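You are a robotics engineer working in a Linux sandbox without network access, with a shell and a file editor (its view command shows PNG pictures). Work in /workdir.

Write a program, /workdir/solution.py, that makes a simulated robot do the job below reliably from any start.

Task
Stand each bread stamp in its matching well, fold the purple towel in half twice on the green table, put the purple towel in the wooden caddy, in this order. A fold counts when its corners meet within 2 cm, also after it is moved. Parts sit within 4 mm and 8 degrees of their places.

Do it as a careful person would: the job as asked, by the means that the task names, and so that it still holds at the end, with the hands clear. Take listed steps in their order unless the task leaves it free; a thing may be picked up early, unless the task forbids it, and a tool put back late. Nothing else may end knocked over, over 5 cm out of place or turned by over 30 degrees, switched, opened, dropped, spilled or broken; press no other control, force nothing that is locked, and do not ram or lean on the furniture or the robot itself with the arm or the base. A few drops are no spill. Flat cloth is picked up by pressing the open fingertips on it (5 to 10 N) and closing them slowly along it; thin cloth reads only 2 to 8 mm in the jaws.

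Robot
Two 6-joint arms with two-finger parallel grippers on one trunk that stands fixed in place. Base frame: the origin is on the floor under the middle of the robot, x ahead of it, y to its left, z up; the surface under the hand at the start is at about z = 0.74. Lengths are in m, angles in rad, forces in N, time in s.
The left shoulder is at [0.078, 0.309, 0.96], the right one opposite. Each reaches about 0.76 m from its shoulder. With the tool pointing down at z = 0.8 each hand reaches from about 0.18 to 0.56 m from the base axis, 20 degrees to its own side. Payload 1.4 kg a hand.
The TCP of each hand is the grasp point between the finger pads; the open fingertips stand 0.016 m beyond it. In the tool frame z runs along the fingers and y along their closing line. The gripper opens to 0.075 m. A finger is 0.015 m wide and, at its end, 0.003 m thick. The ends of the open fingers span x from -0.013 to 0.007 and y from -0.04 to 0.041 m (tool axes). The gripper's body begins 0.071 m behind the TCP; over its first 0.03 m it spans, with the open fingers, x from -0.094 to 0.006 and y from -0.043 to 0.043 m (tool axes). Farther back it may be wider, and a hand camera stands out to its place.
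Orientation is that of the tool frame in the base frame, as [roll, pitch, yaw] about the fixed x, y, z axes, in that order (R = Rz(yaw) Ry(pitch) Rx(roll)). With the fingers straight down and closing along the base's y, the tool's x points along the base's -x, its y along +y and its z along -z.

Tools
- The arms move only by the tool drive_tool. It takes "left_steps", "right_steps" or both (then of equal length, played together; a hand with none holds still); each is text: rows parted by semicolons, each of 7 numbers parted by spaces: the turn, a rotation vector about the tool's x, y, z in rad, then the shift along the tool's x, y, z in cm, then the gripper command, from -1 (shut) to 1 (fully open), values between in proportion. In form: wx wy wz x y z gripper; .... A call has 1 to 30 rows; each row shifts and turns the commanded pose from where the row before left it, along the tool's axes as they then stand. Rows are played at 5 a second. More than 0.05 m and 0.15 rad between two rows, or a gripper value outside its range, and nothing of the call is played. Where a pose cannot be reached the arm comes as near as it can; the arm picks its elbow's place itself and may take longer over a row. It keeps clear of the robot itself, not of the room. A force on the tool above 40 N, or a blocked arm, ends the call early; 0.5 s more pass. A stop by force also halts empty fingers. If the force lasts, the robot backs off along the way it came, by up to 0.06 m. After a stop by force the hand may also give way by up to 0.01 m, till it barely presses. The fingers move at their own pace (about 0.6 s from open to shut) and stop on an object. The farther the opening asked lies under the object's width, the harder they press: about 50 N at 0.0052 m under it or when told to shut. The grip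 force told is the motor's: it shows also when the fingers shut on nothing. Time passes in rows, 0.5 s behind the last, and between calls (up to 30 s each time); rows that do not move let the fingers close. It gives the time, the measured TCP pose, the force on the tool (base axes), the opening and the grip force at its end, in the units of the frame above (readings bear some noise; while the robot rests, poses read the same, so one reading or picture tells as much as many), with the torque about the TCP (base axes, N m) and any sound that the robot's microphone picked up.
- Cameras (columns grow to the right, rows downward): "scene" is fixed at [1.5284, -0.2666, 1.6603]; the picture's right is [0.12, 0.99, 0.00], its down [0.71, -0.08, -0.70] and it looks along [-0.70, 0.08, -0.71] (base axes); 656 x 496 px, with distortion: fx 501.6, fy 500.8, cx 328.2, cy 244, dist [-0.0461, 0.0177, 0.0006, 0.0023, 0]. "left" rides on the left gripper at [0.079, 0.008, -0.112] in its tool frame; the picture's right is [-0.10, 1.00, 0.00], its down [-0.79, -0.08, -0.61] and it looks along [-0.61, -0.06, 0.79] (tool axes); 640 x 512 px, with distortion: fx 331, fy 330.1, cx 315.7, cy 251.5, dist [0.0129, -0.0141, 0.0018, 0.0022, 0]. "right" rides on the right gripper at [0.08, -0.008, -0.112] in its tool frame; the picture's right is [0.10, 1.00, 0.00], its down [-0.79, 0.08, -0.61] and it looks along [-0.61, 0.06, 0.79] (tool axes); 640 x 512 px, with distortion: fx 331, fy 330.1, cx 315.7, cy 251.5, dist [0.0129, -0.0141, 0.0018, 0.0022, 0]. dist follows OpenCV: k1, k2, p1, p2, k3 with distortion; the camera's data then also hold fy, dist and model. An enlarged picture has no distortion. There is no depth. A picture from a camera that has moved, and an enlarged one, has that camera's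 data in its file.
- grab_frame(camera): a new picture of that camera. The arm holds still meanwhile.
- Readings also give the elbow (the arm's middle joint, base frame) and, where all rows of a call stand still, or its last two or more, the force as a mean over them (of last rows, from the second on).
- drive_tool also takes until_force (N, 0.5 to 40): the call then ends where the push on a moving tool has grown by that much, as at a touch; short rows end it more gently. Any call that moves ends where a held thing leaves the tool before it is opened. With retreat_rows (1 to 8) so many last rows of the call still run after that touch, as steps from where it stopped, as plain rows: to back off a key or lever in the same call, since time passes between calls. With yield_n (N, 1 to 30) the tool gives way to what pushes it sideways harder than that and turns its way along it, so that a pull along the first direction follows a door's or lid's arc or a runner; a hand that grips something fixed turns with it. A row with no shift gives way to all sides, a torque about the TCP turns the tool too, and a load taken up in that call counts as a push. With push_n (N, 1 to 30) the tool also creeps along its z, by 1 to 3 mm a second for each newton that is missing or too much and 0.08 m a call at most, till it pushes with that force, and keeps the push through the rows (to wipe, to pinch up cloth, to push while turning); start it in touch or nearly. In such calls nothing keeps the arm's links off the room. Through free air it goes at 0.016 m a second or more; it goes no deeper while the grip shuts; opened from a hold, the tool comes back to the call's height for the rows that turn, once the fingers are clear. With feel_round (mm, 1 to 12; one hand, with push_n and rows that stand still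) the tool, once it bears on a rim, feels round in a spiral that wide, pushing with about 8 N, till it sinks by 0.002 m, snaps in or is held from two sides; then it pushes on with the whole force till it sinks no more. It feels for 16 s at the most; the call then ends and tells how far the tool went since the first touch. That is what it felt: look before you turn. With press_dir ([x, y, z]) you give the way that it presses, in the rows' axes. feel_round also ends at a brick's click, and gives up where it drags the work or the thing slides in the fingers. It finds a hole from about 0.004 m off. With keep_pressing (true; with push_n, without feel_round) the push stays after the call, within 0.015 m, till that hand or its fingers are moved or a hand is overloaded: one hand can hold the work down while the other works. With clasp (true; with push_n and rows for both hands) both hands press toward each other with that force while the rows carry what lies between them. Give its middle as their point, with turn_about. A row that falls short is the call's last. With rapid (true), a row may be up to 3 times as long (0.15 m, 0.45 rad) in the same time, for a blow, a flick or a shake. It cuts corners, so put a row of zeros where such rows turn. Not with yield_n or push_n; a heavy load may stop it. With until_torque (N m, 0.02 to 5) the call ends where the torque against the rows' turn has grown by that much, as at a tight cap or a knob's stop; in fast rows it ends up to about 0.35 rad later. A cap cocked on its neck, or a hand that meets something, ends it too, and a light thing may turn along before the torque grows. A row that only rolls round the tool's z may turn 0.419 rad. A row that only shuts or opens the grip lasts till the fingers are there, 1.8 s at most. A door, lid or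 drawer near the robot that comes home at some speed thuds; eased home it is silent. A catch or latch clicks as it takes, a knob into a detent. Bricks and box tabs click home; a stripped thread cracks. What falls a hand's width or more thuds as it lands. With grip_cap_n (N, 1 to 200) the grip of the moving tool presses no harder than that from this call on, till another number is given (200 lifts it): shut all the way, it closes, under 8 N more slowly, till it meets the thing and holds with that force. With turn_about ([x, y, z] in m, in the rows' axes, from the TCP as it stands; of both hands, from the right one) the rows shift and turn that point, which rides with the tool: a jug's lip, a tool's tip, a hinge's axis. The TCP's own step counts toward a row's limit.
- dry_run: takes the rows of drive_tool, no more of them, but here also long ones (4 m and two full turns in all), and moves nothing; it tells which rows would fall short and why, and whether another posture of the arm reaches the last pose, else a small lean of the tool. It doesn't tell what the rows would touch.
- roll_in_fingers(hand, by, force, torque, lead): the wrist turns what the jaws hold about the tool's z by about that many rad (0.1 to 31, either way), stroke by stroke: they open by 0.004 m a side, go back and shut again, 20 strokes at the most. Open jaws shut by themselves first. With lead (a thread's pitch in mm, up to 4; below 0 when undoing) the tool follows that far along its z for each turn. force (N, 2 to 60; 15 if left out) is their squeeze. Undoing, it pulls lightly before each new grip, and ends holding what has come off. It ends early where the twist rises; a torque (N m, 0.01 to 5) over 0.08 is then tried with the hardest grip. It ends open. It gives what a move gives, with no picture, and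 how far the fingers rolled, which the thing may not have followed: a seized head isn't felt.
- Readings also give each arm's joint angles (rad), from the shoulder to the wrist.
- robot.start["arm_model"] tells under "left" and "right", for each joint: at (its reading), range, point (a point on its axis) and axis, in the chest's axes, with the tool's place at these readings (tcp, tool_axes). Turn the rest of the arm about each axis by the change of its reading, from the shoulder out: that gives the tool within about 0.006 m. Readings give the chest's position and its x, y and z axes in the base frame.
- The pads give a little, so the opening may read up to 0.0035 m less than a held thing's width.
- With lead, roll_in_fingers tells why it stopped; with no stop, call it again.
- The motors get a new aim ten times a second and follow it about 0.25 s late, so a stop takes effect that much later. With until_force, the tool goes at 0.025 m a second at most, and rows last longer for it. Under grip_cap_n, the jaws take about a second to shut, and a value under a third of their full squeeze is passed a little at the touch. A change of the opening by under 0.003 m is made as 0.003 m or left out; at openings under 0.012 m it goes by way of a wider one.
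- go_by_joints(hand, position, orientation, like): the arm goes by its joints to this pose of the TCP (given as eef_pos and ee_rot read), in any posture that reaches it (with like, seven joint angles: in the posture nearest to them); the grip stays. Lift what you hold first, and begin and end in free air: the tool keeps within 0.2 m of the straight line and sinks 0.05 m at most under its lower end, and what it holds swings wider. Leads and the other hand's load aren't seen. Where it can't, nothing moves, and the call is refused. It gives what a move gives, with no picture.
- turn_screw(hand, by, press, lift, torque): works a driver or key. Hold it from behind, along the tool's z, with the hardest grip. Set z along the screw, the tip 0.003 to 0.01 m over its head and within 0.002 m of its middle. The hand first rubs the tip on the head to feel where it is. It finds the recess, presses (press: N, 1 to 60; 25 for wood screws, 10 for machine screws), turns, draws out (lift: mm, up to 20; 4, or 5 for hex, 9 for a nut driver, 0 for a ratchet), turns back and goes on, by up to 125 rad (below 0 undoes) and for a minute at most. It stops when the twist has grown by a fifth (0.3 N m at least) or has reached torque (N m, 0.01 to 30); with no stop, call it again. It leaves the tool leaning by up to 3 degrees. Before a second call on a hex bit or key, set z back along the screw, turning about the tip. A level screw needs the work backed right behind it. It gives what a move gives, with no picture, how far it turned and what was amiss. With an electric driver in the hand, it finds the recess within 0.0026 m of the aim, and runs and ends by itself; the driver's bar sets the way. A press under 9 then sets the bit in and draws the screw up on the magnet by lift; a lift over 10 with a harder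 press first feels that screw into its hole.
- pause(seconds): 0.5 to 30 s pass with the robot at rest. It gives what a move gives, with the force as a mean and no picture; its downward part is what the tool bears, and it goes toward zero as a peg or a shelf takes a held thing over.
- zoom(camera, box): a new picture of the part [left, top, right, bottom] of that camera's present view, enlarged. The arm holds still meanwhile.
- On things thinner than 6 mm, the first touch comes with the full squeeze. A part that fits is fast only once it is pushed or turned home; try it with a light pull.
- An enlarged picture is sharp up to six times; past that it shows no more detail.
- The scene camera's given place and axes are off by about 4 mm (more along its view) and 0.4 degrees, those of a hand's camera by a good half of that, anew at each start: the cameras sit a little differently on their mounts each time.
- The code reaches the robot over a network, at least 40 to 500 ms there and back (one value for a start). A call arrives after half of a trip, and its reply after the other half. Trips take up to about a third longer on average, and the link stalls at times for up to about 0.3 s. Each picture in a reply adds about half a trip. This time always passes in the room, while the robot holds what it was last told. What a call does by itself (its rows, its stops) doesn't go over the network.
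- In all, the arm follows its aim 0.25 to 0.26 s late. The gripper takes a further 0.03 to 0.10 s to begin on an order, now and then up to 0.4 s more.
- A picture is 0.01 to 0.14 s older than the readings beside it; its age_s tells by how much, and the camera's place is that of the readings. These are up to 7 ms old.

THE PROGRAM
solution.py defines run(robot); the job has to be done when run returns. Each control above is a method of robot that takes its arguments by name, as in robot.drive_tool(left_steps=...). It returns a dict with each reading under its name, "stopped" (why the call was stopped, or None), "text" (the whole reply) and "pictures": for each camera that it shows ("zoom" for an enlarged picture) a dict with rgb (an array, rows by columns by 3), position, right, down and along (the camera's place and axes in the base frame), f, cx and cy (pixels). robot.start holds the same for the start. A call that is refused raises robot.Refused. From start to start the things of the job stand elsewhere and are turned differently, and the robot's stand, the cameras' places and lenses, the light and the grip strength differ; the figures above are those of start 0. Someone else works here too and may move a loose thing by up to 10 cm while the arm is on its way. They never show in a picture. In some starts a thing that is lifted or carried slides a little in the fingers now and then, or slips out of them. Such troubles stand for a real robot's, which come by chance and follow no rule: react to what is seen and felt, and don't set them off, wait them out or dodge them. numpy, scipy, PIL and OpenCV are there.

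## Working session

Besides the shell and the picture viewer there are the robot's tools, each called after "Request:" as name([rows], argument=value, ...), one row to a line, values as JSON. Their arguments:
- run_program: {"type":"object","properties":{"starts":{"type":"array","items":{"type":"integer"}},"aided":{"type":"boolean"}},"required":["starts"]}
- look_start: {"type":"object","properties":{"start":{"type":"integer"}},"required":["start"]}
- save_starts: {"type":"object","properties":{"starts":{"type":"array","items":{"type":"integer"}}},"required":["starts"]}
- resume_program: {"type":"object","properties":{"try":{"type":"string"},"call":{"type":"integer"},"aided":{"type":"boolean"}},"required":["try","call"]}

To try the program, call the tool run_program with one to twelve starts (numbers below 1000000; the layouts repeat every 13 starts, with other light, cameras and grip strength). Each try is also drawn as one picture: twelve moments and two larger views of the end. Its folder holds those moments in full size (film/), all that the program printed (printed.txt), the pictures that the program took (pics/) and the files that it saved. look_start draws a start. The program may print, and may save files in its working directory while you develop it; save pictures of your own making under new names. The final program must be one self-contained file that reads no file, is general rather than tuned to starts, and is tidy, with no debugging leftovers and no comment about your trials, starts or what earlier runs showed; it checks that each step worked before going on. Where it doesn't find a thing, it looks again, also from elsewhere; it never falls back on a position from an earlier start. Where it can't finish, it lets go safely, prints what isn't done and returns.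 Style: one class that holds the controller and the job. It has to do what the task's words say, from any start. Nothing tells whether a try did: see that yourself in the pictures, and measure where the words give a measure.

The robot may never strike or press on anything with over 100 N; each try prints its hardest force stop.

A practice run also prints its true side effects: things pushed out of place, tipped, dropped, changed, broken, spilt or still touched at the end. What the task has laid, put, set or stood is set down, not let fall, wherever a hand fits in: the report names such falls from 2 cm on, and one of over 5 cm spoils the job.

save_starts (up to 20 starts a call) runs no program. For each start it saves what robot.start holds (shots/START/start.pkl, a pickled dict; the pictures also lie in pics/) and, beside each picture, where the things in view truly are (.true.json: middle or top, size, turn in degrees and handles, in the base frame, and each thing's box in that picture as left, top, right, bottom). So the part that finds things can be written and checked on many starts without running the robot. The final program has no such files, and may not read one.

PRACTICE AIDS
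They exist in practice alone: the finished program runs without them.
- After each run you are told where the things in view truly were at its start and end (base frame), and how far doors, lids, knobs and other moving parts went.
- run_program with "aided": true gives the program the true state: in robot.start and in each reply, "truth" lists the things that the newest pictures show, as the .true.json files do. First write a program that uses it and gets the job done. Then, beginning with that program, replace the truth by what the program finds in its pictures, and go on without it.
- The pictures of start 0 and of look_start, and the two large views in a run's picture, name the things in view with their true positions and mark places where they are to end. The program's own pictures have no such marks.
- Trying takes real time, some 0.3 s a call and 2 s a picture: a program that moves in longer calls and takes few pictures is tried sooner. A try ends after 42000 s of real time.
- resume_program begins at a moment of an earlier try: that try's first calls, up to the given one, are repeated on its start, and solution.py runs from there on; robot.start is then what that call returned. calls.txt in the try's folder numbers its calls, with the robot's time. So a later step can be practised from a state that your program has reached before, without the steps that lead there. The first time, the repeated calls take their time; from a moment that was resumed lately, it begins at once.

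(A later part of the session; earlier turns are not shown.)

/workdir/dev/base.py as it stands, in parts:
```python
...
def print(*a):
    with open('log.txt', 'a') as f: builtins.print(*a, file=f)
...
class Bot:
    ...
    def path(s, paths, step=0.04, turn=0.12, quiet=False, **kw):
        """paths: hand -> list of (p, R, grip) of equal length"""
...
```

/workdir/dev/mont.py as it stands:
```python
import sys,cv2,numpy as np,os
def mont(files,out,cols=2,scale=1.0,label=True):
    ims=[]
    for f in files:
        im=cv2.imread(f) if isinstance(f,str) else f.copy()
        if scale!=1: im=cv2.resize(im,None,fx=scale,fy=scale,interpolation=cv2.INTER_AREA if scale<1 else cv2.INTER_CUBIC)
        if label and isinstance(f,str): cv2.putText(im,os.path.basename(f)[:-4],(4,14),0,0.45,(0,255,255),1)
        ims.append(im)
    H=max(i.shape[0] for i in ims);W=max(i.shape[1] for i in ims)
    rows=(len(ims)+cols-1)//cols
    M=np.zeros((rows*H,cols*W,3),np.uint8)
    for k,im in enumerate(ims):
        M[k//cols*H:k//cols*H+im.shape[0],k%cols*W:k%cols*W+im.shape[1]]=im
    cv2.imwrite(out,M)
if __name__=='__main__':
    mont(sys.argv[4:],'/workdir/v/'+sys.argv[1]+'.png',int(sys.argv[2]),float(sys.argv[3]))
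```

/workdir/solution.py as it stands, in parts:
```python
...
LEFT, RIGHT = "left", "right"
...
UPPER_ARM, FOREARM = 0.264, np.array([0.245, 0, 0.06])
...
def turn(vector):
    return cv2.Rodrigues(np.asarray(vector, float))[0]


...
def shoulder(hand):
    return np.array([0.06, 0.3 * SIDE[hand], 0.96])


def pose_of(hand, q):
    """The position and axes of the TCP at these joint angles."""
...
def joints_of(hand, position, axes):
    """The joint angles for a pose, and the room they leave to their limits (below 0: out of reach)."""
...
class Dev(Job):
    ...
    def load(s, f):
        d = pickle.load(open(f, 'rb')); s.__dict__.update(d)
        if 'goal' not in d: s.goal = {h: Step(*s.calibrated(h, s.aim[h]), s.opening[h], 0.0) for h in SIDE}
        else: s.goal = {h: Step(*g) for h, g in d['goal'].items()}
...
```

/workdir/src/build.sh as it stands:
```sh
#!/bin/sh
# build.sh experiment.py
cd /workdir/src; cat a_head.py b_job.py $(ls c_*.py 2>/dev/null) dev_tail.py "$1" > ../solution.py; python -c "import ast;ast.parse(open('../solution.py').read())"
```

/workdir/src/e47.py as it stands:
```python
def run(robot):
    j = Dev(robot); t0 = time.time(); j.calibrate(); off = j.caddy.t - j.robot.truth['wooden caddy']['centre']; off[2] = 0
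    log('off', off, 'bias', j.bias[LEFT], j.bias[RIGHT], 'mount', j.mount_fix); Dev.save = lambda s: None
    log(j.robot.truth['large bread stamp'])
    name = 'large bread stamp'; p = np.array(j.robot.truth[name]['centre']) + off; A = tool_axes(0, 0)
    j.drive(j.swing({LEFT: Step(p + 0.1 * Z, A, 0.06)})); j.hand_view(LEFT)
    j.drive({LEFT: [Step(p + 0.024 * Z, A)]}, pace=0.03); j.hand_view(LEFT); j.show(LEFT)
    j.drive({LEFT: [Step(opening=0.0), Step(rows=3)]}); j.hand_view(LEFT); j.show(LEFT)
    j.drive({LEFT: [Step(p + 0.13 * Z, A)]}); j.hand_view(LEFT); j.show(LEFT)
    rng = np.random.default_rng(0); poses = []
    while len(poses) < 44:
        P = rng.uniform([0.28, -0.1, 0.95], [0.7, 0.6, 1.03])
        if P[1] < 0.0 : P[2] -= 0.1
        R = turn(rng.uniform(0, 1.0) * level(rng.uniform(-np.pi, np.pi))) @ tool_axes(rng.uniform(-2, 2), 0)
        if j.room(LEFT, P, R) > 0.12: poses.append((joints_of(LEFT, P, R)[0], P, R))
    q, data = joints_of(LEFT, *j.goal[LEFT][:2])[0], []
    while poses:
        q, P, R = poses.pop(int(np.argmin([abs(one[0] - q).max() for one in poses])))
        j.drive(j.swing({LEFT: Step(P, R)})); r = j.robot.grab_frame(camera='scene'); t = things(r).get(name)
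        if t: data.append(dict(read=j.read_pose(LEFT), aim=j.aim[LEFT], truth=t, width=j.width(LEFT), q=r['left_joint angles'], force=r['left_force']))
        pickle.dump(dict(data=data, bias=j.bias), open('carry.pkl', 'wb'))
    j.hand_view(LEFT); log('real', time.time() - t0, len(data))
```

```bash
cd /workdir; d=$(ls -d runs/* | tail -1); cut -c1-400 $d/log.txt; python dev/mont.py a 3 0.8 $(ls $d/pics/*left.png | tail -5)
```

```text
off [-0.0111 -0.0021  0.    ] bias [-0.0151  0.0098 -0.0015  0.0744 -0.0193 -0.0305] [ 0.006  -0.0062  0.0292  0.0125  0.0157  0.0303] mount {'left': array([ 0.0003, -0.0005,  0.0002]), 'right': array([-0.    , -0.0001, -0.    ])}
{'name': 'large bread stamp', 'centre': [0.426, 0.3, 0.796], 'size': [0.047, 0.047, 0.092], 'yaw': 90.0, 'tilt': 0, 'foot_top_z': [0.75, 0.842]}
 #22 l t 40.8 [0.4157 0.2981 0.8225] err [0.8 0.2 2.5] [-0.2 -0.2  0.3] dq [-3. -4. -5.  6. -3.  3.] F [-2.5, -0.4, 1.7] w 0.0602 0.1
 #24 l t 43.2 [0.4155 0.2973 0.8213] err [ 0.6 -0.6  1.3] [-0.1 -0.1  0.1] dq [ 0. -2. -3.  3. -2.  2.] F [-1.7, -0.8, 0.3] w 0.0252 50.1
 #26 l t 45.0 [0.4135 0.2975 0.9204] err [-1.4 -0.4 -5.6] [-0.1  0.6  0.1] dq [-0.  8. 12. -9. -2.  2.] F [-3.6, 0.4, -2.8] w 0.0252 50.2
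```

View /workdir/v/a.png

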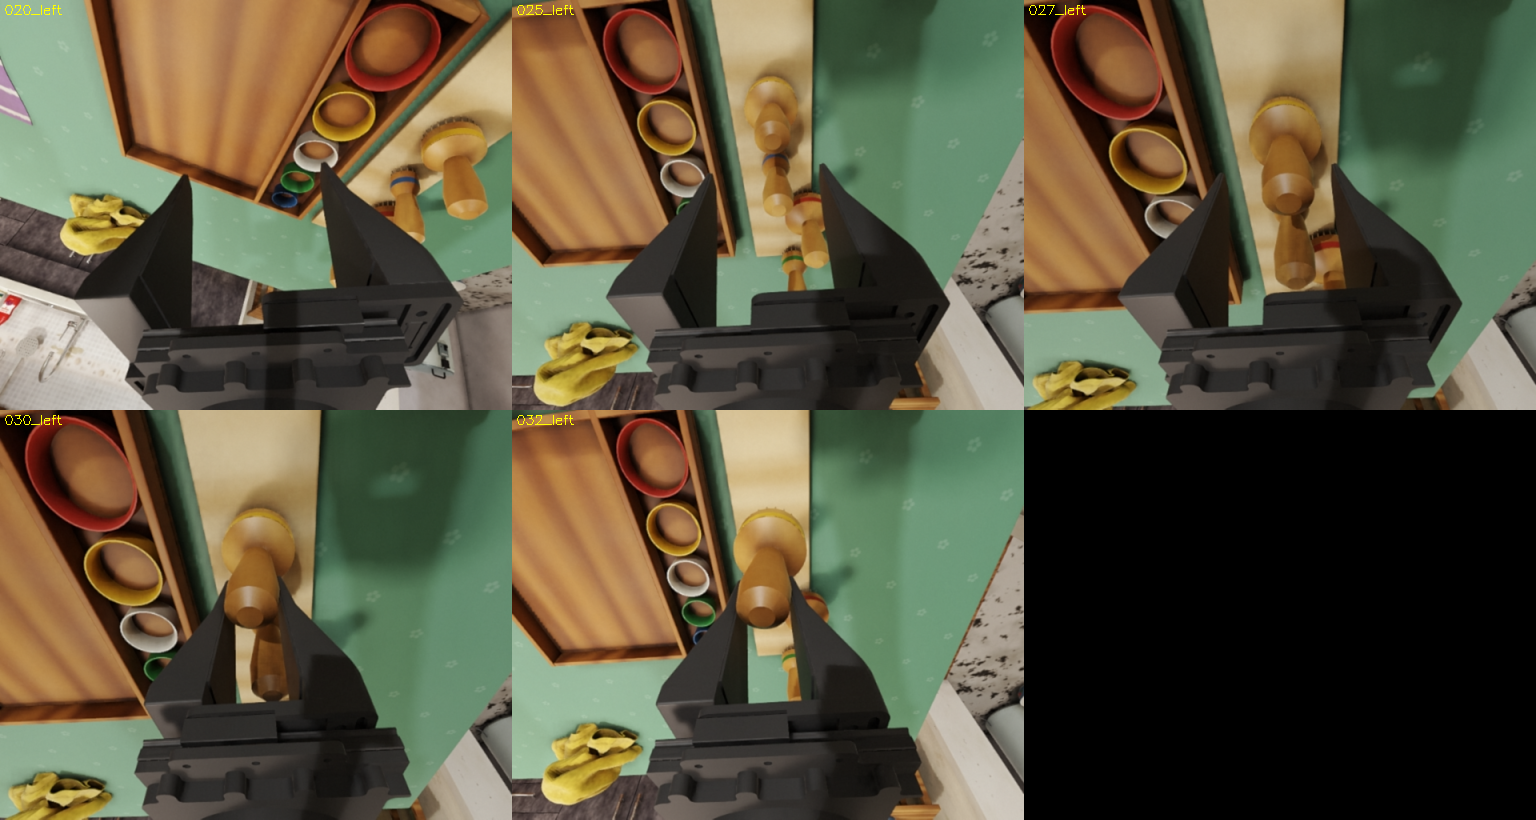

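```bash
cd /workdir/src; sed -i "s/q=r\['left_joint angles'\], //; s/; j.hand_view(LEFT)//g" e47.py; ./build.sh e47.py
```

```text
(no output)
```

Request:
run_program(starts=[0], aided=true)

```text
start 0: the program crashed; ended at 46 s after 24 calls; force stops 0; side effects: bc large is still touched; picture: runs/063_start0/film.png
truly, at the start (base frame, m): wooden caddy middle [0.476, 0.097, 0.755], turned 89.0 degrees; smallest bread stamp middle [0.487, 0.3, 0.796], turned 90.0 degrees; small bread stamp middle [0.647, 0.314, 0.796], turned 8.0 degrees; medium bread stamp middle [0.314, 0.441, 0.757], turned -160.0 degrees; large bread stamp middle [0.426, 0.3, 0.796], turned 90.0 degrees; largest bread stamp middle [0.559, 0.333, 0.796], turned -11.0 degrees; purple towel middle [0.459, -0.414, 0.74], its own corners [[0.664, -0.215, 0.741], [0.353, -0.155, 0.742], [0.262, -0.606, 0.741], [0.573, -0.655, 0.715]], 100% lying open; green table top [0.67, -0.03, 0.74], turned 90.0 degrees; wooden caddy top [0.476, 0.061, 0.748], turned 89.0 degrees; stamp board middle [0.49, 0.3, 0.745], turned 90.0 degrees
truly, at the end (base frame, m): wooden caddy middle [0.476, 0.097, 0.755], turned 89.0 degrees; smallest bread stamp middle [0.487, 0.3, 0.796], turned 90.0 degrees; small bread stamp middle [0.647, 0.314, 0.796], turned 8.0 degrees; medium bread stamp middle [0.314, 0.441, 0.757], turned -160.0 degrees; large bread stamp middle [0.536, 0.183, 0.977], turned 48.0 degrees; largest bread stamp middle [0.559, 0.333, 0.796], turned -11.0 degrees; purple towel middle [0.459, -0.414, 0.74], its own corners [[0.664, -0.215, 0.741], [0.353, -0.155, 0.742], [0.262, -0.606, 0.741], [0.573, -0.655, 0.715]], 100% lying open; green table top [0.67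, -0.03, 0.74], turned 90.0 degrees; wooden caddy top [0.476, 0.061, 0.748], turned 89.0 degrees; stamp board middle [0.49, 0.3, 0.745], turned 90.0 degrees
Traceback (most recent call last):
  File "solution.py", line 989, in run
    if t: data.append(dict(read=j.read_pose(LEFT), aim=j.aim[LEFT], truth=t, width=j.width(LEFT), force=r['left_force']))
                                                                                                        ~^^^^^^^^^^^^^^
KeyError: 'left_force'
```

```bash
cd /workdir; d=$(ls -d runs/* | tail -1); cut -c1-300 $d/log.txt; cat > dev/k1.py <<'EOF'
import sys; sys.path.insert(0,'/workdir')
from solution import *
D=pickle.load(open(sys.argv[1],'rb')); data=D['data']; print(len(data), D['bias'][LEFT], [round(d['width'],4) for d in data][::5])
Q=np.array([joints_of(LEFT,*d['read'])[0] for d in data]); T=np.array([d['truth']['centre'] for d in data]); A=np.array([joints_of(LEFT,*d['aim'])[0] for d in data])
def frames(q):
    axes=turn(-q[0]*Z); p=shoulder(LEFT); out=[(p,-Z)]; p=p+axes@(0.02*X); pts=[]
    for angle, link in ((q[1], UPPER_ARM * Z), (q[2] - np.pi / 2, FOREARM), (q[3], 0.074 * X)):
        out.append((p,axes[:,1])); axes=axes@turn(angle*Y); pts.append(p+axes@link/2); p=p+axes@link
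    out.append((p,axes[:,2])); axes=axes@turn((q[4]-np.pi/2)*Z); out.append((p,-axes[:,0]))
    P,R=pose_of(LEFT,q); pts.append(P+R@[-0.04,0,-0.11])
    return out,pts
def grav(q,m=(1.2,1.0,0.45,0.65)):
    J,pts=frames(q); first=[0,0,1,2,3,3]
    return np.array([sum(mm*9.81*np.cross(pt-J[j][0],-Z)@J[j][1] for mm,pt in list(zip(m,pts))[first[j]:]) for j in range(6)])
G=np.array([grav(q) for q in Q]); print('G sd',G.std(0),'mean',G.mean(0))
def fit(name,feats,fixed=None):
    n=sum(f.shape[2] for f in feats)
    F=np.concatenate(feats,2) if feats else np.zeros((len(Q),6,0))
    def res(v):
        dq=F@v[3:]+(0 if fixed is None else fixed)
        return np.r_[np.concatenate([(lambda P,R:P+R@v[:3]-t)(*pose_of(LEFT,q+d)) for q,d,t in zip(Q,dq,T)]), 1e-3*v[3:]]
    s=least_squares(res,np.zeros(3+n)); r=s.fun[:3*len(Q)].reshape(-1,3)
    print(name,'rms',(r.std(0)*1000).round(2),'mean',(r.mean(0)*1000).round(1),'max',abs(r).max().round(4)); print('   ',s.x.round(4)); return r
I=np.tile(np.eye(6),(len(Q),1,1))
fit('none',[]); fit('calib',[],D['bias'][LEFT]); fit('offsets',[I])
fit('flex',[I,(I*G[:,None])[:,:,1:]])
fit('flex+sign',[I,(I*G[:,None])[:,:,1:],(I*np.tanh(G/0.05)[:,None])[:,:,1:]])
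fit('flex+lagsign',[I,(I*G[:,None])[:,:,1:],(I*np.sign(Q-A)[:,None])])
fit('gain',[I,I*(Q-Q.mean(0))[:,None]])
fit('flex+gain',[I,(I*G[:,None])[:,:,1:],I*(Q-Q.mean(0))[:,None]])
EOF
python dev/k1.py $d/carry.pkl
```

```text
off [-0.0113 -0.0015  0.    ] bias [-0.017   0.0083  0.0019  0.0717 -0.0198 -0.0325] [ 0.0093 -0.0045  0.027   0.0134  0.0169  0.0332] mount {'left': array([-0.    , -0.0008, -0.0001]), 'right': array([-0.0005, -0.001 , -0.0003])}
{'name': 'large bread stamp', 'centre': [0.426, 0.3, 0.796], 'size': [0.047, 0.047, 0.092], 'yaw': 90.0, 'tilt': 0, 'foot_top_z': [0.75, 0.842]}
 #20 l t 39.6 [0.416  0.2975 0.8227] err [ 1.2 -1.   2.7] [-0.1 -0.4 -0.1] dq [ 2. -6. -3.  3. -1.  1.] F [0.9, -0.1, 1.6] w 0.0602 0.1
 #21 l t 41.5 [0.4156 0.2979 0.8219] err [ 0.8 -0.6  1.9] [ 0.1 -0.2 -0. ] dq [ 2. -4. -3.  4.  1.  2.] F [0.6, 0.2, 1.2] w 0.025 50.0
 #22 l t 42.9 [0.4139 0.2976 0.9207] err [-0.9 -0.9 -5.3] [0.  0.6 0.1] dq [ 2.  9. 10. -9.  1.  4.] F [-2.0, 1.2, -3.1] w 0.025 50.2Traceback (most recent call last):
  File "/workdir/dev/k1.py", line 3, in <module>
    D=pickle.load(open(sys.argv[1],'rb')); data=D['data']; print(len(data), D['bias'][LEFT], [round(d['width'],4) for d in data][::5])
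                  ~~~~^^^^^^^^^^^^^^^^^^
FileNotFoundError: [Errno 2] No such file or directory: 'runs/063_start0/carry.pkl'
```

```bash
cd /workdir/src; sed -i "s/, force=r\['left_force'\]//; s/j.drive(j.swing({LEFT: Step(P, R)})); r/j.drive({LEFT: j.swing({LEFT: Step(P, R)})[LEFT] + [Step(rows=1)]}); r/" e47.py; ./build.sh e47.py; grep -n "data.append" e47.py
```

```text
20:        if t: data.append(dict(read=j.read_pose(LEFT), aim=j.aim[LEFT], truth=t, width=j.width(LEFT)))
```

Request:
run_program(starts=[0], aided=true)

```text
start 0: the program ran to its end; ended at 166 s after 111 calls; force stops 0; side effects: none; picture: runs/064_start0/film.png
truly, at the start (base frame, m): wooden caddy middle [0.476, 0.097, 0.755], turned 89.0 degrees; smallest bread stamp middle [0.487, 0.3, 0.796], turned 90.0 degrees; small bread stamp middle [0.647, 0.314, 0.796], turned 8.0 degrees; medium bread stamp middle [0.314, 0.441, 0.757], turned -160.0 degrees; large bread stamp middle [0.426, 0.3, 0.796], turned 90.0 degrees; largest bread stamp middle [0.559, 0.333, 0.796], turned -11.0 degrees; purple towel middle [0.459, -0.414, 0.74], its own corners [[0.664, -0.215, 0.741], [0.353, -0.155, 0.742], [0.262, -0.606, 0.741], [0.573, -0.655, 0.715]], 100% lying open; green table top [0.67, -0.03, 0.74], turned 90.0 degrees; wooden caddy top [0.476, 0.061, 0.748], turned 89.0 degrees; stamp board middle [0.49, 0.3, 0.745], turned 90.0 degrees
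truly, at the end (base frame, m): wooden caddy middle [0.476, 0.097, 0.755], turned 89.0 degrees; smallest bread stamp middle [0.487, 0.3, 0.796], turned 90.0 degrees; small bread stamp middle [0.647, 0.314, 0.796], turned 8.0 degrees; medium bread stamp middle [0.314, 0.441, 0.757], turned -160.0 degrees; large bread stamp middle [0.349, 0.114, 0.779], turned -58.0 degrees; largest bread stamp middle [0.559, 0.333, 0.796], turned -11.0 degrees; purple towel middle [0.459, -0.414, 0.74], its own corners [[0.664, -0.215, 0.741], [0.353, -0.155, 0.742], [0.262, -0.606, 0.741], [0.573, -0.655, 0.715]], 100% lying open; green table top [0.67, -0.03, 0.74], turned 90.0 degrees; wooden caddy top [0.476, 0.061, 0.748], turned 89.0 degrees; stamp board middle [0.49, 0.3, 0.745], turned 90.0 degrees
```

```bash
cd /workdir; d=$(ls -d runs/* | tail -1); cut -c1-200 $d/log.txt | tail -5; python dev/k1.py $d/carry.pkl
```

```text
 #20 l t 39.6 [0.4158 0.2971 0.8226] err [ 0.9 -1.1  2.6] [-0.  -0.2  0. ] dq [ 2. -5. -4.  5. -1.  3.] F [-3.1, 1.5, 1.9] w 0.0602 0.0
 #21 l t 41.5 [0.4151 0.2976 0.8212] err [ 0.2 -0.5  1.2] [-0.  -0.1  0.2] dq [ 1. -3. -0.  2. -1.  3.] F [-0.3, -0.9, 0.5] w 0.0252 50.1
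 #22 l t 42.9 [0.414  0.2969 0.9202] err [-0.9 -1.2 -5.8] [0.1 0.6 0.2] dq [  3.   9.  11. -10.   1.   6.] F [-1.6, 0.0, -3.0] w 0.0252 49.5
  TEXT 103 heard: thud stopped in row 13 (left hand): the held thing left the tool; the commanded pose is now the measured one
real 329.5686140060425 44
44 [-0.0164  0.009   0.0015  0.0709 -0.0198 -0.0332] [0.0252, 0.0252, 0.0252, 0.0252, 0.0252, 0.0252, 0.0242, 0.0238, 0.0]
G sd [0.     2.1024 0.2203 0.2348 0.1436 0.0128] mean [ 0.      6.1843  4.3164  0.3958 -0.0041  0.0015]
none rms [37.23 85.93 43.22] mean [ 0.4 10.  12.8] max 0.4256
    [ 0.0295 -0.0056  0.0351]
calib rms [36.2  84.29 44.26] mean [-9.2 13.5  6. ] max 0.4247
    [ 0.0177 -0.0065  0.0351]
offsets rms [34.8  82.82 45.09] mean [-7.7  3.5  1.5] max 0.4159
    [ 0.0232  0.0025  0.0156  0.0172  0.1623 -0.1444  0.1621 -0.0241  0.0038]
flex rms [32.   79.45 41.5 ] mean [-11.7   5.3   0.5] max 0.3948
    [ 0.0224  0.0001  0.0674 -0.0131  0.6978  1.8362  0.5931 -0.0698  0.0007 -0.0311 -0.6351  0.692   0.9825 -6.825 ]
flex+sign rms [32.2  78.5  42.02] mean [-10.7   4.6   0.6] max 0.3826
    [ 0.0232 -0.0013  0.0686 -0.003   0.344   0.7798  0.5818 -0.0465 -0.0018 -0.0309 -0.5696  0.6418  1.8306 -4.3931  0.344   0.7798  0.0307 -0.1384 -0.2544]
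flex+lagsign rms [35.28 75.4  40.4 ] mean [-10.3   5.8   0.3] max 0.3624
    [ 0.0241  0.0006  0.1341 -0.0251  0.5527  1.0758  0.7104 -0.0727 -0.0001 -0.024  -0.4971  0.7437  1.2811  0.7299  0.0069  0.0235  0.0257 -0.0318  0.0489 -0.2403]
gain rms [35.21 74.91 41.98] mean [-0.1  2.5  0.6] max 0.3642
    [ 0.0125  0.0037  0.0077  0.0024  0.0228  0.108  -0.0353 -0.072   0.0016 -0.1472 -0.0732 -0.1925  0.0615 -0.2087  0.2751]
flex+gain rms [32.82 73.33 40.01] mean [-0.5  2.2 -0.7] max 0.3594
    [ 0.0202  0.008  -0.034  -0.0133  1.2947  1.0822 -0.2486 -0.1651 -0.0021 -0.1562 -0.2915  1.065   1.1334 20.3133 -0.1553  0.8677 -0.0819  0.7186  0.5679  0.298 ]
```

```bash
cd /workdir; d=runs/064_start0; python - <<'EOF'
import sys; sys.path.insert(0,'/workdir')
from solution import *
D=pickle.load(open('runs/064_start0/carry.pkl','rb'))
for i,d in enumerate(D['data']):
    P,R=pose_of(LEFT,joints_of(LEFT,*d['read'])[0]+D['bias'][LEFT]); t=np.array(d['truth']['centre'])
    print(i,P.round(3),d['width'],((t-P)@R*1000).round(),d['truth']['tilt'],np.degrees(np.arccos(-R[2,2])).round())
EOF
```

```text
0 [0.513 0.17  0.998] 0.0252 [-3.  9. 30.] 38 33.0
1 [0.475 0.128 1.002] 0.0252 [ 3. 12. 35.] 52 48.0
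2 [0.418 0.007 0.982] 0.0252 [11. 10. 34.] 49 45.0
3 [0.489 0.206 0.993] 0.0252 [-1.  7. 36.] 52 48.0
4 [0.396 0.408 0.995] 0.0252 [-12.   2.  28.] 55 51.0
5 [0.425 0.202 1.023] 0.0252 [ 2. 11. 33.] 35 31.0
6 [0.435 0.23  0.967] 0.0252 [-3. 10. 30.] 23 20.0
7 [0.331 0.365 0.95 ] 0.0252 [-9.  7. 27.] 14 10.0
8 [0.316 0.36  1.007] 0.0252 [-6.  5. 33.] 22 21.0
9 [0.496 0.227 0.968] 0.0252 [ 2. 12. 33.] 44 43.0
10 [0.415 0.239 0.956] 0.0252 [ 7. 15. 31.] 34 32.0
11 [0.363 0.342 1.009] 0.0252 [ 6. 12. 38.] 38 34.0
12 [0.31  0.438 1.015] 0.0252 [-5.  9. 34.] 26 23.0
13 [0.501 0.488 0.986] 0.0252 [-1. 13. 35.] 31 27.0
14 [0.562 0.299 0.99 ] 0.0252 [ 6.  9. 38.] 53 50.0
15 [0.66  0.182 1.011] 0.0252 [ 7.  9. 37.] 54 51.0
16 [0.648 0.255 0.974] 0.0252 [-5.  8. 35.] 60 56.0
17 [0.557 0.538 0.949] 0.0252 [-10.   3.  34.] 50 47.0
18 [0.347 0.581 1.018] 0.0252 [-10.  15.  26.] 47 46.0
19 [0.446 0.536 0.993] 0.0252 [-6. -6. 38.] 31 33.0
20 [0.341 0.426 1.002] 0.0252 [ -3. -10.  33.] 20 24.0
21 [0.383 0.441 1.009] 0.0252 [ 1. -9. 40.] 43 48.0
22 [0.456 0.417 1.004] 0.0252 [-2. -8. 39.] 48 53.0
23 [0.355 0.439 0.95 ] 0.0252 [  5. -13.  38.] 27 32.0
24 [0.332 0.33  0.97 ] 0.0252 [  2. -11.  32.] 17 22.0
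25 [0.399 0.434 0.95 ] 0.0252 [ 13. -16.  29.] 3 8.0
26 [0.48  0.286 0.97 ] 0.0252 [  5. -13.  29.] 23 26.0
27 [ 0.5   -0.038  0.927] 0.0252 [ 1. -8. 25.] 29 32.0
28 [0.532 0.26  1.009] 0.0242 [15. -6. 36.] 30 36.0
29 [0.313 0.171 0.961] 0.0242 [  3. -12.  27.] 17 21.0
30 [0.341 0.042 0.979] 0.0242 [ 0. -6. 32.] 23 28.0
31 [0.282 0.156 0.957] 0.0242 [ 1. -4. 35.] 36 36.0
32 [0.526 0.135 0.979] 0.0238 [ 6. -3. 36.] 50 50.0
33 [0.445 0.039 0.955] 0.0238 [ 2. -6. 30.] 35 33.0
34 [0.493 0.245 0.971] 0.0238 [ 11. -14.  26.] 49 47.0
35 [0.447 0.535 0.947] 0.0238 [ 16. -17.  31.] 47 46.0
36 [0.421 0.475 0.979] 0.0238 [ 15. -11.  39.] 52 53.0
37 [0.356 0.174 0.952] 0.0238 [-0. 10. 30.] 41 41.0
38 [0.3   0.086 0.955] 0.0238 [ 7. 18. 23.] 5 2.0
39 [ 0.331 -0.046  0.893] 0.0238 [18. 16. 21.] 9 9.0
40 [0.34  0.092 0.986] 0.0 [ -17. -118.  171.] 78 40.0
41 [0.563 0.432 0.96 ] 0.0 [ 360. -209.  -80.] 78 36.0
42 [0.394 0.557 0.947] 0.0 [ 398. -205.  162.] 78 10.0
43 [ 0.345 -0.038  0.911] 0.0 [-48. 195.  -5.] 78 49.0
```

```bash
cd /workdir; sed -i "s/data=D\['data'\];/data=D['data'][:int(sys.argv[2])];/" dev/k1.py; python dev/k1.py runs/064_start0/carry.pkl 28;  python dev/k1.py runs/064_start0/carry.pkl 40; sed -n 95,106p runs/064_start0/calls.txt
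```

```text
28 [-0.0164  0.009   0.0015  0.0709 -0.0198 -0.0332] [0.0252, 0.0252, 0.0252, 0.0252, 0.0252, 0.0252]
G sd [0.     1.9989 0.19   0.1975 0.1467 0.0129] mean [0.     6.1532 4.3395 0.4153 0.0075 0.0058]
none rms [4.49 8.48 5.24] mean [-0.4 -0.5  2. ] max 0.0231
    [ 0.0114 -0.0034  0.0347]
calib rms [3.02 6.65 2.92] mean [-8.7  1.6 -3.7] max 0.0172
    [-0.0002  0.0029  0.0333]
offsets rms [2.15 6.92 3.08] mean [-3.1  0.  -0. ] max 0.0143
    [ 0.0076  0.0017  0.0338 -0.0116  0.0273 -0.0363  0.0662 -0.0284 -0.0001]
flex rms [1.44 6.45 2.35] mean [-2.5  0.3 -0. ] max 0.0142
    [ 0.0078  0.0033  0.0331 -0.01    0.0213 -0.1844  0.0463 -0.0318  0.0002 -0.0007  0.0388  0.0276  0.0839 -7.4785]
flex+sign rms [1.61 6.25 2.41] mean [-2.2  0.2 -0. ] max 0.0146
    [ 0.0075  0.0027  0.0323 -0.0096  0.0057 -0.1185  0.1756 -0.0291 -0.0002 -0.0001  0.0543  0.0103  0.2231  0.4299  0.0057 -0.1185 -0.1337 -0.0201 -0.5834]
flex+lagsign rms [1.47 6.05 2.27] mean [-2.2  0.3 -0. ] max 0.0157
    [ 0.007   0.0025  0.0345 -0.0119  0.0176 -0.1682  0.0521 -0.0294 -0.0001 -0.0006  0.0345  0.0185  0.0089 -5.5047  0.0054  0.0017  0.0007  0.0013  0.0125 -0.017 ]
gain rms [1.8  2.05 1.82] mean [-0.4 -0.1  0. ] max 0.0046
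    [ 0.007   0.0025  0.0246 -0.001   0.0761 -0.0771  0.0895 -0.013  -0.     -0.0453 -0.0298  0.0166  0.0014 -0.0012 -0.0043]
flex+gain rms [1.58 1.69 1.44] mean [-0.2  0.  -0. ] max 0.0046
    [ 0.0062  0.0032  0.0242 -0.0027  0.1057 -0.1558  0.0559 -0.0163  0.0001 -0.0075  0.0249  0.0183 -0.3491 -2.293  -0.0442  0.027   0.0151  0.0237 -0.1085 -0.0107]
40 [-0.0164  0.009   0.0015  0.0709 -0.0198 -0.0332] [0.0252, 0.0252, 0.0252, 0.0252, 0.0252, 0.0252, 0.0242, 0.0238]
G sd [0.     2.0402 0.2074 0.2232 0.1372 0.0129] mean [ 0.      5.9568  4.3411  0.4208 -0.0029  0.0015]
none rms [ 4.42 10.68  7.45] mean [ 0.5 -1.5  3.9] max 0.0225
    [0.0126 0.0011 0.0339]
calib rms [3.58 6.69 3.37] mean [-10.2   2.3  -3. ] max 0.0207
    [0.0022 0.0012 0.0324]
offsets rms [3.29 7.67 4.06] mean [-4.6 -0.  -0. ] max 0.0163
    [ 0.0077  0.0032  0.0319 -0.0105  0.0313 -0.0355  0.0701 -0.0218  0.0001]
flex rms [2.54 7.64 2.23] mean [-3.5 -0.  -0. ] max 0.0161
    [ 0.0067  0.0031  0.0324 -0.0088  0.0406 -0.2731  0.0781 -0.016  -0.     -0.0022  0.0564 -0.0115  0.0723 -7.4361]
flex+sign rms [3.25 7.23 2.07] mean [-3.3  0.1 -0. ] max 0.0187
    [ 0.0065  0.0033  0.0324 -0.0086  0.0155 -0.1515  0.1103 -0.0155  0.0002 -0.0017  0.0657 -0.0075  0.2163  0.4376  0.0155 -0.1515 -0.0428 -0.0218 -0.5132]
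flex+lagsign rms [2.73 7.22 2.25] mean [-3.2  0.  -0. ] max 0.0159
    [ 0.0065  0.0024  0.0333 -0.0112  0.0343 -0.243   0.0778 -0.0174 -0.     -0.0019  0.0497 -0.0113  0.0234 -6.1744  0.0056  0.0022  0.0016 -0.0001  0.0105 -0.0269]
gain rms [2.37 2.32 1.85] mean [-0.5 -0.5 -0. ] max 0.0075
    [ 0.0072  0.0033  0.0252 -0.0056  0.0767 -0.0818  0.1024 -0.0135 -0.0002 -0.0477 -0.0325  0.0156 -0.0073 -0.0149  0.0017]
flex+gain rms [2.07 2.27 1.56] mean [-0.4 -0.4 -0. ] max 0.0075
    [ 0.0063  0.0032  0.0258 -0.0062  0.1437 -0.2213  0.1034 -0.0149 -0.     -0.013   0.0359 -0.0305 -0.2465 -2.727  -0.0467  0.0535  0.0112 -0.0105 -0.0975 -0.0068]
95 138.7 s drive_tool
96 139.0 s grab_frame
97 142.6 s drive_tool
98 142.8 s grab_frame
99 145.9 s drive_tool
100 146.2 s grab_frame
101 148.5 s drive_tool
102 148.8 s grab_frame
103 152.7 s drive_tool
104 152.9 s grab_frame
105 157.1 s drive_tool
106 157.4 s grab_frame
```

```bash
cd /workdir; python - <<'EOF'
s=open('dev/k1.py').read()
s=s[:s.index("fit('none'")]+'''
def pick(F,idx): return F[:,:,idx]
L=I*(Q-Q.mean(0))[:,None]; L2=I*((Q-Q.mean(0))**2)[:,None]; GG=I*(G-G.mean(0))[:,None]; SG=I*np.sign(Q-A)[:,None]
print('Q mean',Q.mean(0),'sd',Q.std(0))
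O=pick(I,[0,1,2,3,4])
fit('g1',[O,pick(L,[0])]); fit('g1 sq',[O,pick(L,[0]),pick(L2,[0])]); fit('g123',[O,pick(L,[0,1,2])])
fit('g1 flex2',[O,pick(L,[0]),pick(GG,[1])]); fit('g1 flex234',[O,pick(L,[0]),pick(GG,[1,2,3,4])])
fit('g all sq all',[O,pick(L,[0,1,2,3,4]),pick(L2,[0,1,2,3,4])])
fit('g all sign',[O,pick(L,[0,1,2,3,4]),pick(SG,[0,1,2,3,4])])
r=fit('g all sq1 sign1',[O,pick(L,[0,1,2,3,4]),pick(L2,[0]),pick(SG,[0])])
print((r*1000).round().astype(int).T)
'''
open('dev/k2.py','w').write(s)
EOF
python dev/k2.py runs/064_start0/carry.pkl 28
```

```text
28 [-0.0164  0.009   0.0015  0.0709 -0.0198 -0.0332] [0.0252, 0.0252, 0.0252, 0.0252, 0.0252, 0.0252]
G sd [0.     1.9989 0.19   0.1975 0.1467 0.0129] mean [0.     6.1532 4.3395 0.4153 0.0075 0.0058]
Q mean [-0.0549  0.2749  1.589   0.7965  1.5516 -0.4872] sd [0.4566 0.3052 0.3254 0.2977 0.482  0.8713]
g1 rms [1.87 2.59 3.55] mean [-0.9 -0.2  0.1] max 0.0092
    [ 0.0069  0.0026  0.0267 -0.0059  0.0371 -0.0259  0.043  -0.0254 -0.0402]
g1 sq rms [1.81 2.55 3.57] mean [-0.9 -0.2  0.1] max 0.0093
    [ 0.0067  0.0027  0.0267 -0.0076  0.0369 -0.0254  0.0429 -0.0262 -0.0417  0.0066]
g123 rms [1.8  2.06 1.81] mean [-0.4 -0.1  0. ] max 0.0046
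    [ 0.0069  0.0027  0.0246 -0.001   0.0761 -0.0769  0.0902 -0.0131 -0.045  -0.03    0.0164]
g1 flex2 rms [1.84 2.3  1.83] mean [-0.5  0.  -0. ] max 0.0048
    [ 0.0068  0.0022  0.0245 -0.0021  0.0785 -0.0791  0.0936 -0.0145 -0.0446 -0.0068]
g1 flex234 rms [1.79 2.35 1.64] mean [-0.4  0.  -0. ] max 0.005
    [ 0.0071  0.0028  0.0267 -0.0014  0.0622 -0.0644  0.0816 -0.0146 -0.0443 -0.0057  0.027  -0.0086  0.042 ]
g all sq all rms [1.64 1.94 1.37] mean [-0.3  0.   0. ] max 0.0046
    [ 0.0071  0.003   0.025  -0.003   0.0756 -0.0829  0.101  -0.0165 -0.0469 -0.0388  0.0115 -0.0116 -0.0073  0.0073  0.0364 -0.0083 -0.0315  0.002 ]
g all sign rms [1.69 1.82 1.58] mean [-0.3 -0.1  0. ] max 0.0042
    [ 0.0068  0.0029  0.025  -0.0023  0.0729 -0.0737  0.0861 -0.0169 -0.0437 -0.0305  0.0123  0.0011  0.0144  0.0012  0.0001 -0.0013  0.0037  0.0094]
g all sq1 sign1 rms [1.69 2.05 1.79] mean [-0.3 -0.1  0. ] max 0.0044
    [ 0.0067  0.0027  0.0245 -0.0028  0.0758 -0.0758  0.0894 -0.0136 -0.0458 -0.0297  0.0165  0.0014  0.0007  0.006   0.0008]
[[-1 -1  3  0 -2  1  0 -2  0  0 -2 -2  0  2  0 -1 -3  1  2  2  0 -2 -3 -2 -2  0 -2  3]
 [ 1 -1 -3  0  0 -3 -1  0  0 -2 -3  0  2 -1 -1  3  4 -2  3 -1  2  1 -3  3  0  3  0 -1]
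 [-1 -2 -3 -2  0 -1 -2  0  3 -2 -2  3  3  1 -2  2  1  2  2  2  0  0 -1  0  1 -1 -2  2]]
```

```bash
cd /workdir; python - <<'EOF'
s=open('dev/k2.py').read()
s=s[:s.index("def fit(")]+'''
def fit(name,feats,base=(),links=False):
    F=np.concatenate(feats,2); n=F.shape[2]
    def res(v):
        dq=F@v[3:3+n]; b=np.zeros(6); b[list(base)]=v[3+n:3+n+len(base)]
        return np.r_[np.concatenate([(lambda P,R:turn(b[3:])@(P+R@v[:3]-shoulder(LEFT))+shoulder(LEFT)+b[:3]-t)(*pose_of(LEFT,q+d)) for q,d,t in zip(Q,dq,T)]), 1e-3*v[3:]]
    s=least_squares(res,np.zeros(3+n+len(base))); r=s.fun[:3*len(Q)].reshape(-1,3)
    print(name,'rms',(r.std(0)*1000).round(2),'mean',(r.mean(0)*1000).round(1),'max',abs(r).max().round(4)); print('   ',s.x.round(4)); return r
I=np.tile(np.eye(6),(len(Q),1,1))
def pick(F,idx): return F[:,:,idx]
L=I*(Q-Q.mean(0))[:,None]; L2=I*((Q-Q.mean(0))**2)[:,None]; GG=I*(G-G.mean(0))[:,None]; SG=I*np.sign(Q-A)[:,None]
O=pick(I,[0,1,2,3,4])
fit('bx',[O],(0,)); fit('bxyz',[O],(0,1,2)); fit('bxyz tilt',[O],(0,1,2,3,4)); fit('bxyz flex',[O,pick(GG,[1,2,3,4])],(0,1,2)); fit('bxyz gain',[O,pick(L,[0,1,2,3,4])],(0,1,2))
r=fit('bxyz flex sign',[O,pick(GG,[1,2,3,4]),pick(SG,[0,1,2,3,4])],(0,1,2))
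fit('bxyz flex gsign',[O,pick(GG,[1,2,3,4]),pick(I*np.tanh(G/0.05)[:,None],[3,4])],(0,1,2))
print((r*1000).round().astype(int).T)
'''
open('dev/k3.py','w').write(s)
EOF
python dev/k3.py runs/064_start0/carry.pkl 28; python - <<'EOF'
import pickle
for n in (0,4,9):
    s=pickle.load(open(f'/workdir/shots/{n}/start.pkl','rb')); m=s['arm_model']['left']
    print(n,{k:v for k,v in s.items() if 'chest' in k}); print(m if n==0 else str(m)[:300])
EOF
```

```text
28 [-0.0164  0.009   0.0015  0.0709 -0.0198 -0.0332] [0.0252, 0.0252, 0.0252, 0.0252, 0.0252, 0.0252]
G sd [0.     1.9989 0.19   0.1975 0.1467 0.0129] mean [0.     6.1532 4.3395 0.4153 0.0075 0.0058]
bx rms [1.08 0.9  1.14] mean [-0.  -0.3  0.1] max 0.0028
    [ 0.0069  0.0036  0.0228 -0.0051  0.0001  0.0241  0.0739 -0.0138  0.0219]
bxyz rms [0.59 0.82 1.12] mean [-0. -0.  0.] max 0.0024
    [ 0.007   0.0035  0.0222 -0.002  -0.0045  0.0028  0.0973 -0.0146  0.0223  0.0016 -0.0074]
bxyz tilt rms [0.58 0.82 0.56] mean [-0. -0.  0.] max 0.0018
    [ 0.007   0.0033  0.0223 -0.0018  0.0062  0.0025  0.0975 -0.0134  0.0223  0.0015 -0.0065 -0.0064 -0.0083]
bxyz flex rms [0.57 0.79 0.95] mean [-0. -0.  0.] max 0.0022
    [ 0.0071  0.0037  0.0221 -0.0026  0.004  -0.0038  0.1063 -0.0171 -0.0005 -0.0254  0.0357 -0.0037  0.0226  0.0016 -0.0059]
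bxyz gain rms [0.44 0.79 1.08] mean [-0. -0.  0.] max 0.0025
    [ 0.007   0.0035  0.024  -0.0026 -0.0146  0.0051  0.1029 -0.0149  0.0019  0.0007 -0.007  -0.0115 -0.0109  0.0233  0.0015 -0.0081]
bxyz flex sign rms [0.54 0.78 0.9 ] mean [-0. -0.  0.] max 0.002
    [ 0.0071  0.0037  0.0223 -0.0029  0.0031 -0.0032  0.1051 -0.0176 -0.0003 -0.0248  0.0364 -0.0092  0.0003  0.0009 -0.     -0.0001  0.0012  0.0224  0.0015 -0.0058]
bxyz flex gsign rms [0.54 0.77 0.95] mean [-0. -0.  0.] max 0.0021
    [ 0.0071  0.0037  0.022  -0.0028  0.0058 -0.0051  0.2817 -0.0175 -0.0007 -0.0299  0.0446 -0.0124 -0.1741  0.0015  0.0227  0.0016 -0.0056]
[[ 0  0  1  0  0  0  0  0  0  0 -1 -1  0  1  0  0  0  1  1 -1  1  0  0 -1  0  0  1  1]
 [ 1 -1  0  1  0  0  2  0  0  0 -1  0  0 -1  0 -1  1 -2  0  1 -1  1  0  1 -1  1  0 -1]
 [-1  0 -2 -1  1 -1  0 -1  0 -1 -1  1  1  1 -1  0  0  2  2  1  0  1  0  1  0  0  0 -1]]
0 {'chest position': [-0.0001, 0.0002, 0.9599], 'chest axes': [[1.0, 0.0, 0.0], [0.0, 1.0, 0.0], [0.0, 0.0, 1.0]]}
{'at': [-0.49201, 0.09931, 0.0, 1.80886, 1.24215, 1.58528, -0.49445], 'range': [[-2.58309, 3.01942], [-1.53589, 2.05949], [0.0, 0.0], [0.03491, 3.05433], [-1.53589, 1.53589], [0.03491, 3.10669], [-2.05949, 2.05949]], 'point': [[0.06, 0.3, -0.0409], [0.0776, 0.3094, 0.0], [0.0776, 0.3094, 0.0], [0.1007, 0.3218, 0.2627], [0.322, 0.4404, 0.2382], [0.3562, 0.4588, 0.1639], [0.3209, 0.4404, 0.1289]], 'axis': [[0.0, 0.0, -1.0], [-0.4724, 0.8814, 0.0], [0.0, 0.0, 0.0], [-0.4724, 0.8814, 0.0], [-0.4724, 0.8814, 0.0], [0.8813, 0.4724, -0.0088], [0.0146, -0.0087, 0.9999]], 'slides': [False, False, False, False, False, False, False], 'tcp': [0.275, 0.4417, -0.0014], 'tool_axes': [[-0.9999, 0.0024, 0.0147], [0.0025, 1.0, 0.0086], [-0.0146, 0.0087, -0.9999]]}
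4 {'chest position': [-0.0001, -0.0002, 0.9601], 'chest axes': [[1.0, 0.0, 0.0], [0.0, 1.0, 0.0], [0.0, 0.0, 1.0]]}
{'at': [-0.67649, 0.0747, 0.0, 1.66435, 1.38946, 1.58895, -0.67422], 'range': [[-2.58309, 3.01942], [-1.53589, 2.05949], [0.0, 0.0], [0.03491, 3.05433], [-1.53589, 1.53589], [0.03491, 3.10669], [-2.05949, 2.05949]], 'point': [[0.06, 0.3, -0.0409], [0.0756, 0.3125, 0.0], [0.0756, 0.3125, 0.0], [0.091
9 {'chest position': [0.0001, -0.0, 0.96], 'chest axes': [[1.0, 0.0004, 0.0], [-0.0004, 1.0, 0.0], [0.0, 0.0, 1.0]]}
{'at': [-0.66096, 0.09372, 0.0, 1.81392, 1.23849, 1.58092, -0.66113], 'range': [[-2.58309, 3.01942], [-1.53589, 2.05949], [0.0, 0.0], [0.03491, 3.05433], [-1.53589, 1.53589], [0.03491, 3.10669], [-2.05949, 2.05949]], 'point': [[0.06, 0.3, -0.0409], [0.0758, 0.3123, 0.0], [0.0758, 0.3123, 0.0], [0.09
```

```bash
cd /workdir; cat dev/n1.py | head -60; cat dev/util.py; ls runs/007_start0 runs/007_start0/pics; ls runs/064_start0/pics | head -30 | tr '\n' ' '; cat runs/064_start0/pics/008_right.json 2>/dev/null | head -c 900
```

```text
import sys;sys.path.insert(0,'../src')
from a_head import *
import pickle,glob,time
from mont import mont
np.set_printoptions(precision=4, suppress=True, linewidth=170)
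def sets(pat='007'):
    for f in sorted(glob.glob(f'../runs/{pat}_start*/log.pkl')):
        log,truth=pickle.load(open(f,'rb'))
        yield f.split('/')[2],[p for p in log if 'rgb' in p],truth
def find(pics):
    v=make_view(pics[0]);R,t=find_rectangle(v,(WOOD,WHITE),(.145,.14),.755)
    z=make_view(pics[3]);c=[]
    for k in range(4):
        b=caddy_body(R@turn(k*np.pi/2*Z),t);s,sc=best_shift(z,b,24)
        b.t=on_level(z,project(z,t)+s,TABLE_Z);f=align_flat([z],b);c.append((f.count,k,b,f))
    _,k,b,f=max(c,key=lambda x:x[:2]);return z,b,f,c,t
if __name__=='__main__':
  for name,pics,truth in sets():
    t0=time.time();z,b,f,c,t=find(pics)
    T=[x for x in truth if x['name']=='wooden caddy' and 'centre' in x][0]
    t1=z.t;g=align_camera(z,b,4,(.007,.006))
    print(name,((t-T['centre'])[:2]*1000).round(),((b.t-T['centre'])[:2]*1000).round(1),'yaw %.1f'%(np.degrees(heading(b.R[:,0]))),T['yaw']-90,[int(x[0]) for x in c],'%.2f %.2f'%(f.share,g.share),(g.values*1000).round(1),'%.1fs'%(time.time()-t0))
import numpy as np, cv2, json, pickle, glob, os
from scipy.spatial.transform import Rotation as Rot
from scipy.optimize import least_squares
np.set_printoptions(precision=4, suppress=True, linewidth=170)
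def loadpic(f):
    f=f[:-4] if f.endswith('.png') else f
    d=json.load(open(f+'.json'))
    for k in ('position','right','down','along','dist'):
        if k in d: d[k]=np.array(d[k],float)
    d['rgb']=cv2.imread(f+'.png')[:,:,::-1].copy()
    return d
def camR(p): return np.stack([p['right'],p['down'],p['along']],1)
def K(p): return np.array([[p['f'],0,p['cx']],[0,p.get('fy',p['f']),p['cy']],[0,0,1.]])
def proj(p,P):
    Q=(np.atleast_2d(P)-p['position'])@camR(p)
    return cv2.projectPoints(Q.reshape(-1,1,3),np.zeros(3),np.zeros(3),K(p),p.get('dist',np.zeros(5)))[0].reshape(-1,2)
def ray(p,uv):
    n=cv2.undistortPoints(np.array(uv,float).reshape(-1,1,2),K(p),p.get('dist',np.zeros(5))).reshape(-1,2)
    return np.c_[n,np.ones(len(n))]@camR(p).T
def onz(p,uv,z):
    d=ray(p,uv); return p['position']+d*((z-p['position'][2])/d[:,2])[:,None]
def ortho(p,z,x0,x1,y0,y1,res=0.0005):
    xs=np.arange(x0,x1,res);ys=np.arange(y0,y1,res)
    X,Y=np.meshgrid(xs,ys,indexing='ij')
    uv=proj(p,np.c_[X.ravel(),Y.ravel(),np.full(X.size,z)]).astype(np.float32).reshape(*X.shape,2)
    return cv2.remap(p['rgb'],uv[...,0],uv[...,1],cv2.INTER_CUBIC)
def save(n,rgb): cv2.imwrite(f'/workdir/v/{n}.png',np.ascontiguousarray(rgb[:,:,::-1]))
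runs/007_start0:
calls.txt
film
film.png
log.pkl
log.txt
pics
printed.txt
solution.py

runs/007_start0/pics:
000_left.json
000_left.png
000_right.json
000_right.png
000_scene.json
000_scene.png
002_zoom.json
002_zoom.png
003_zoom.json
003_zoom.png
004_zoom.json
004_zoom.png
006_left.json
006_left.png
009_left.json
009_left.png
011_left.json
011_left.png
000_left.json 000_left.png 000_right.json 000_right.png 000_scene.json 000_scene.png 002_scene.json 002_scene.png 003_zoom.json 003_zoom.png 006_right.json 006_right.png 008_right.json 008_right.png 011_right.json 011_right.png 015_left.json 015_left.png 017_left.json 017_left.png 020_left.json 020_left.png 022_scene.json 022_scene.png 029_scene.json 029_scene.png 031_scene.json 031_scene.png 033_scene.json 033_scene.png {"position": [0.2593, 0.0124, 0.9886], "right": [-0.1788, 0.9307, 0.3189], "down": [0.5208, -0.1854, 0.8333], "along": [0.8347, 0.3152, -0.4516], "f": 331.0, "cx": 315.7, "cy": 251.5, "fy": 330.1, "dist": [0.0129, -0.0141, 0.0018, 0.0022, 0], "model": "radial", "age_s": 0.043}
```

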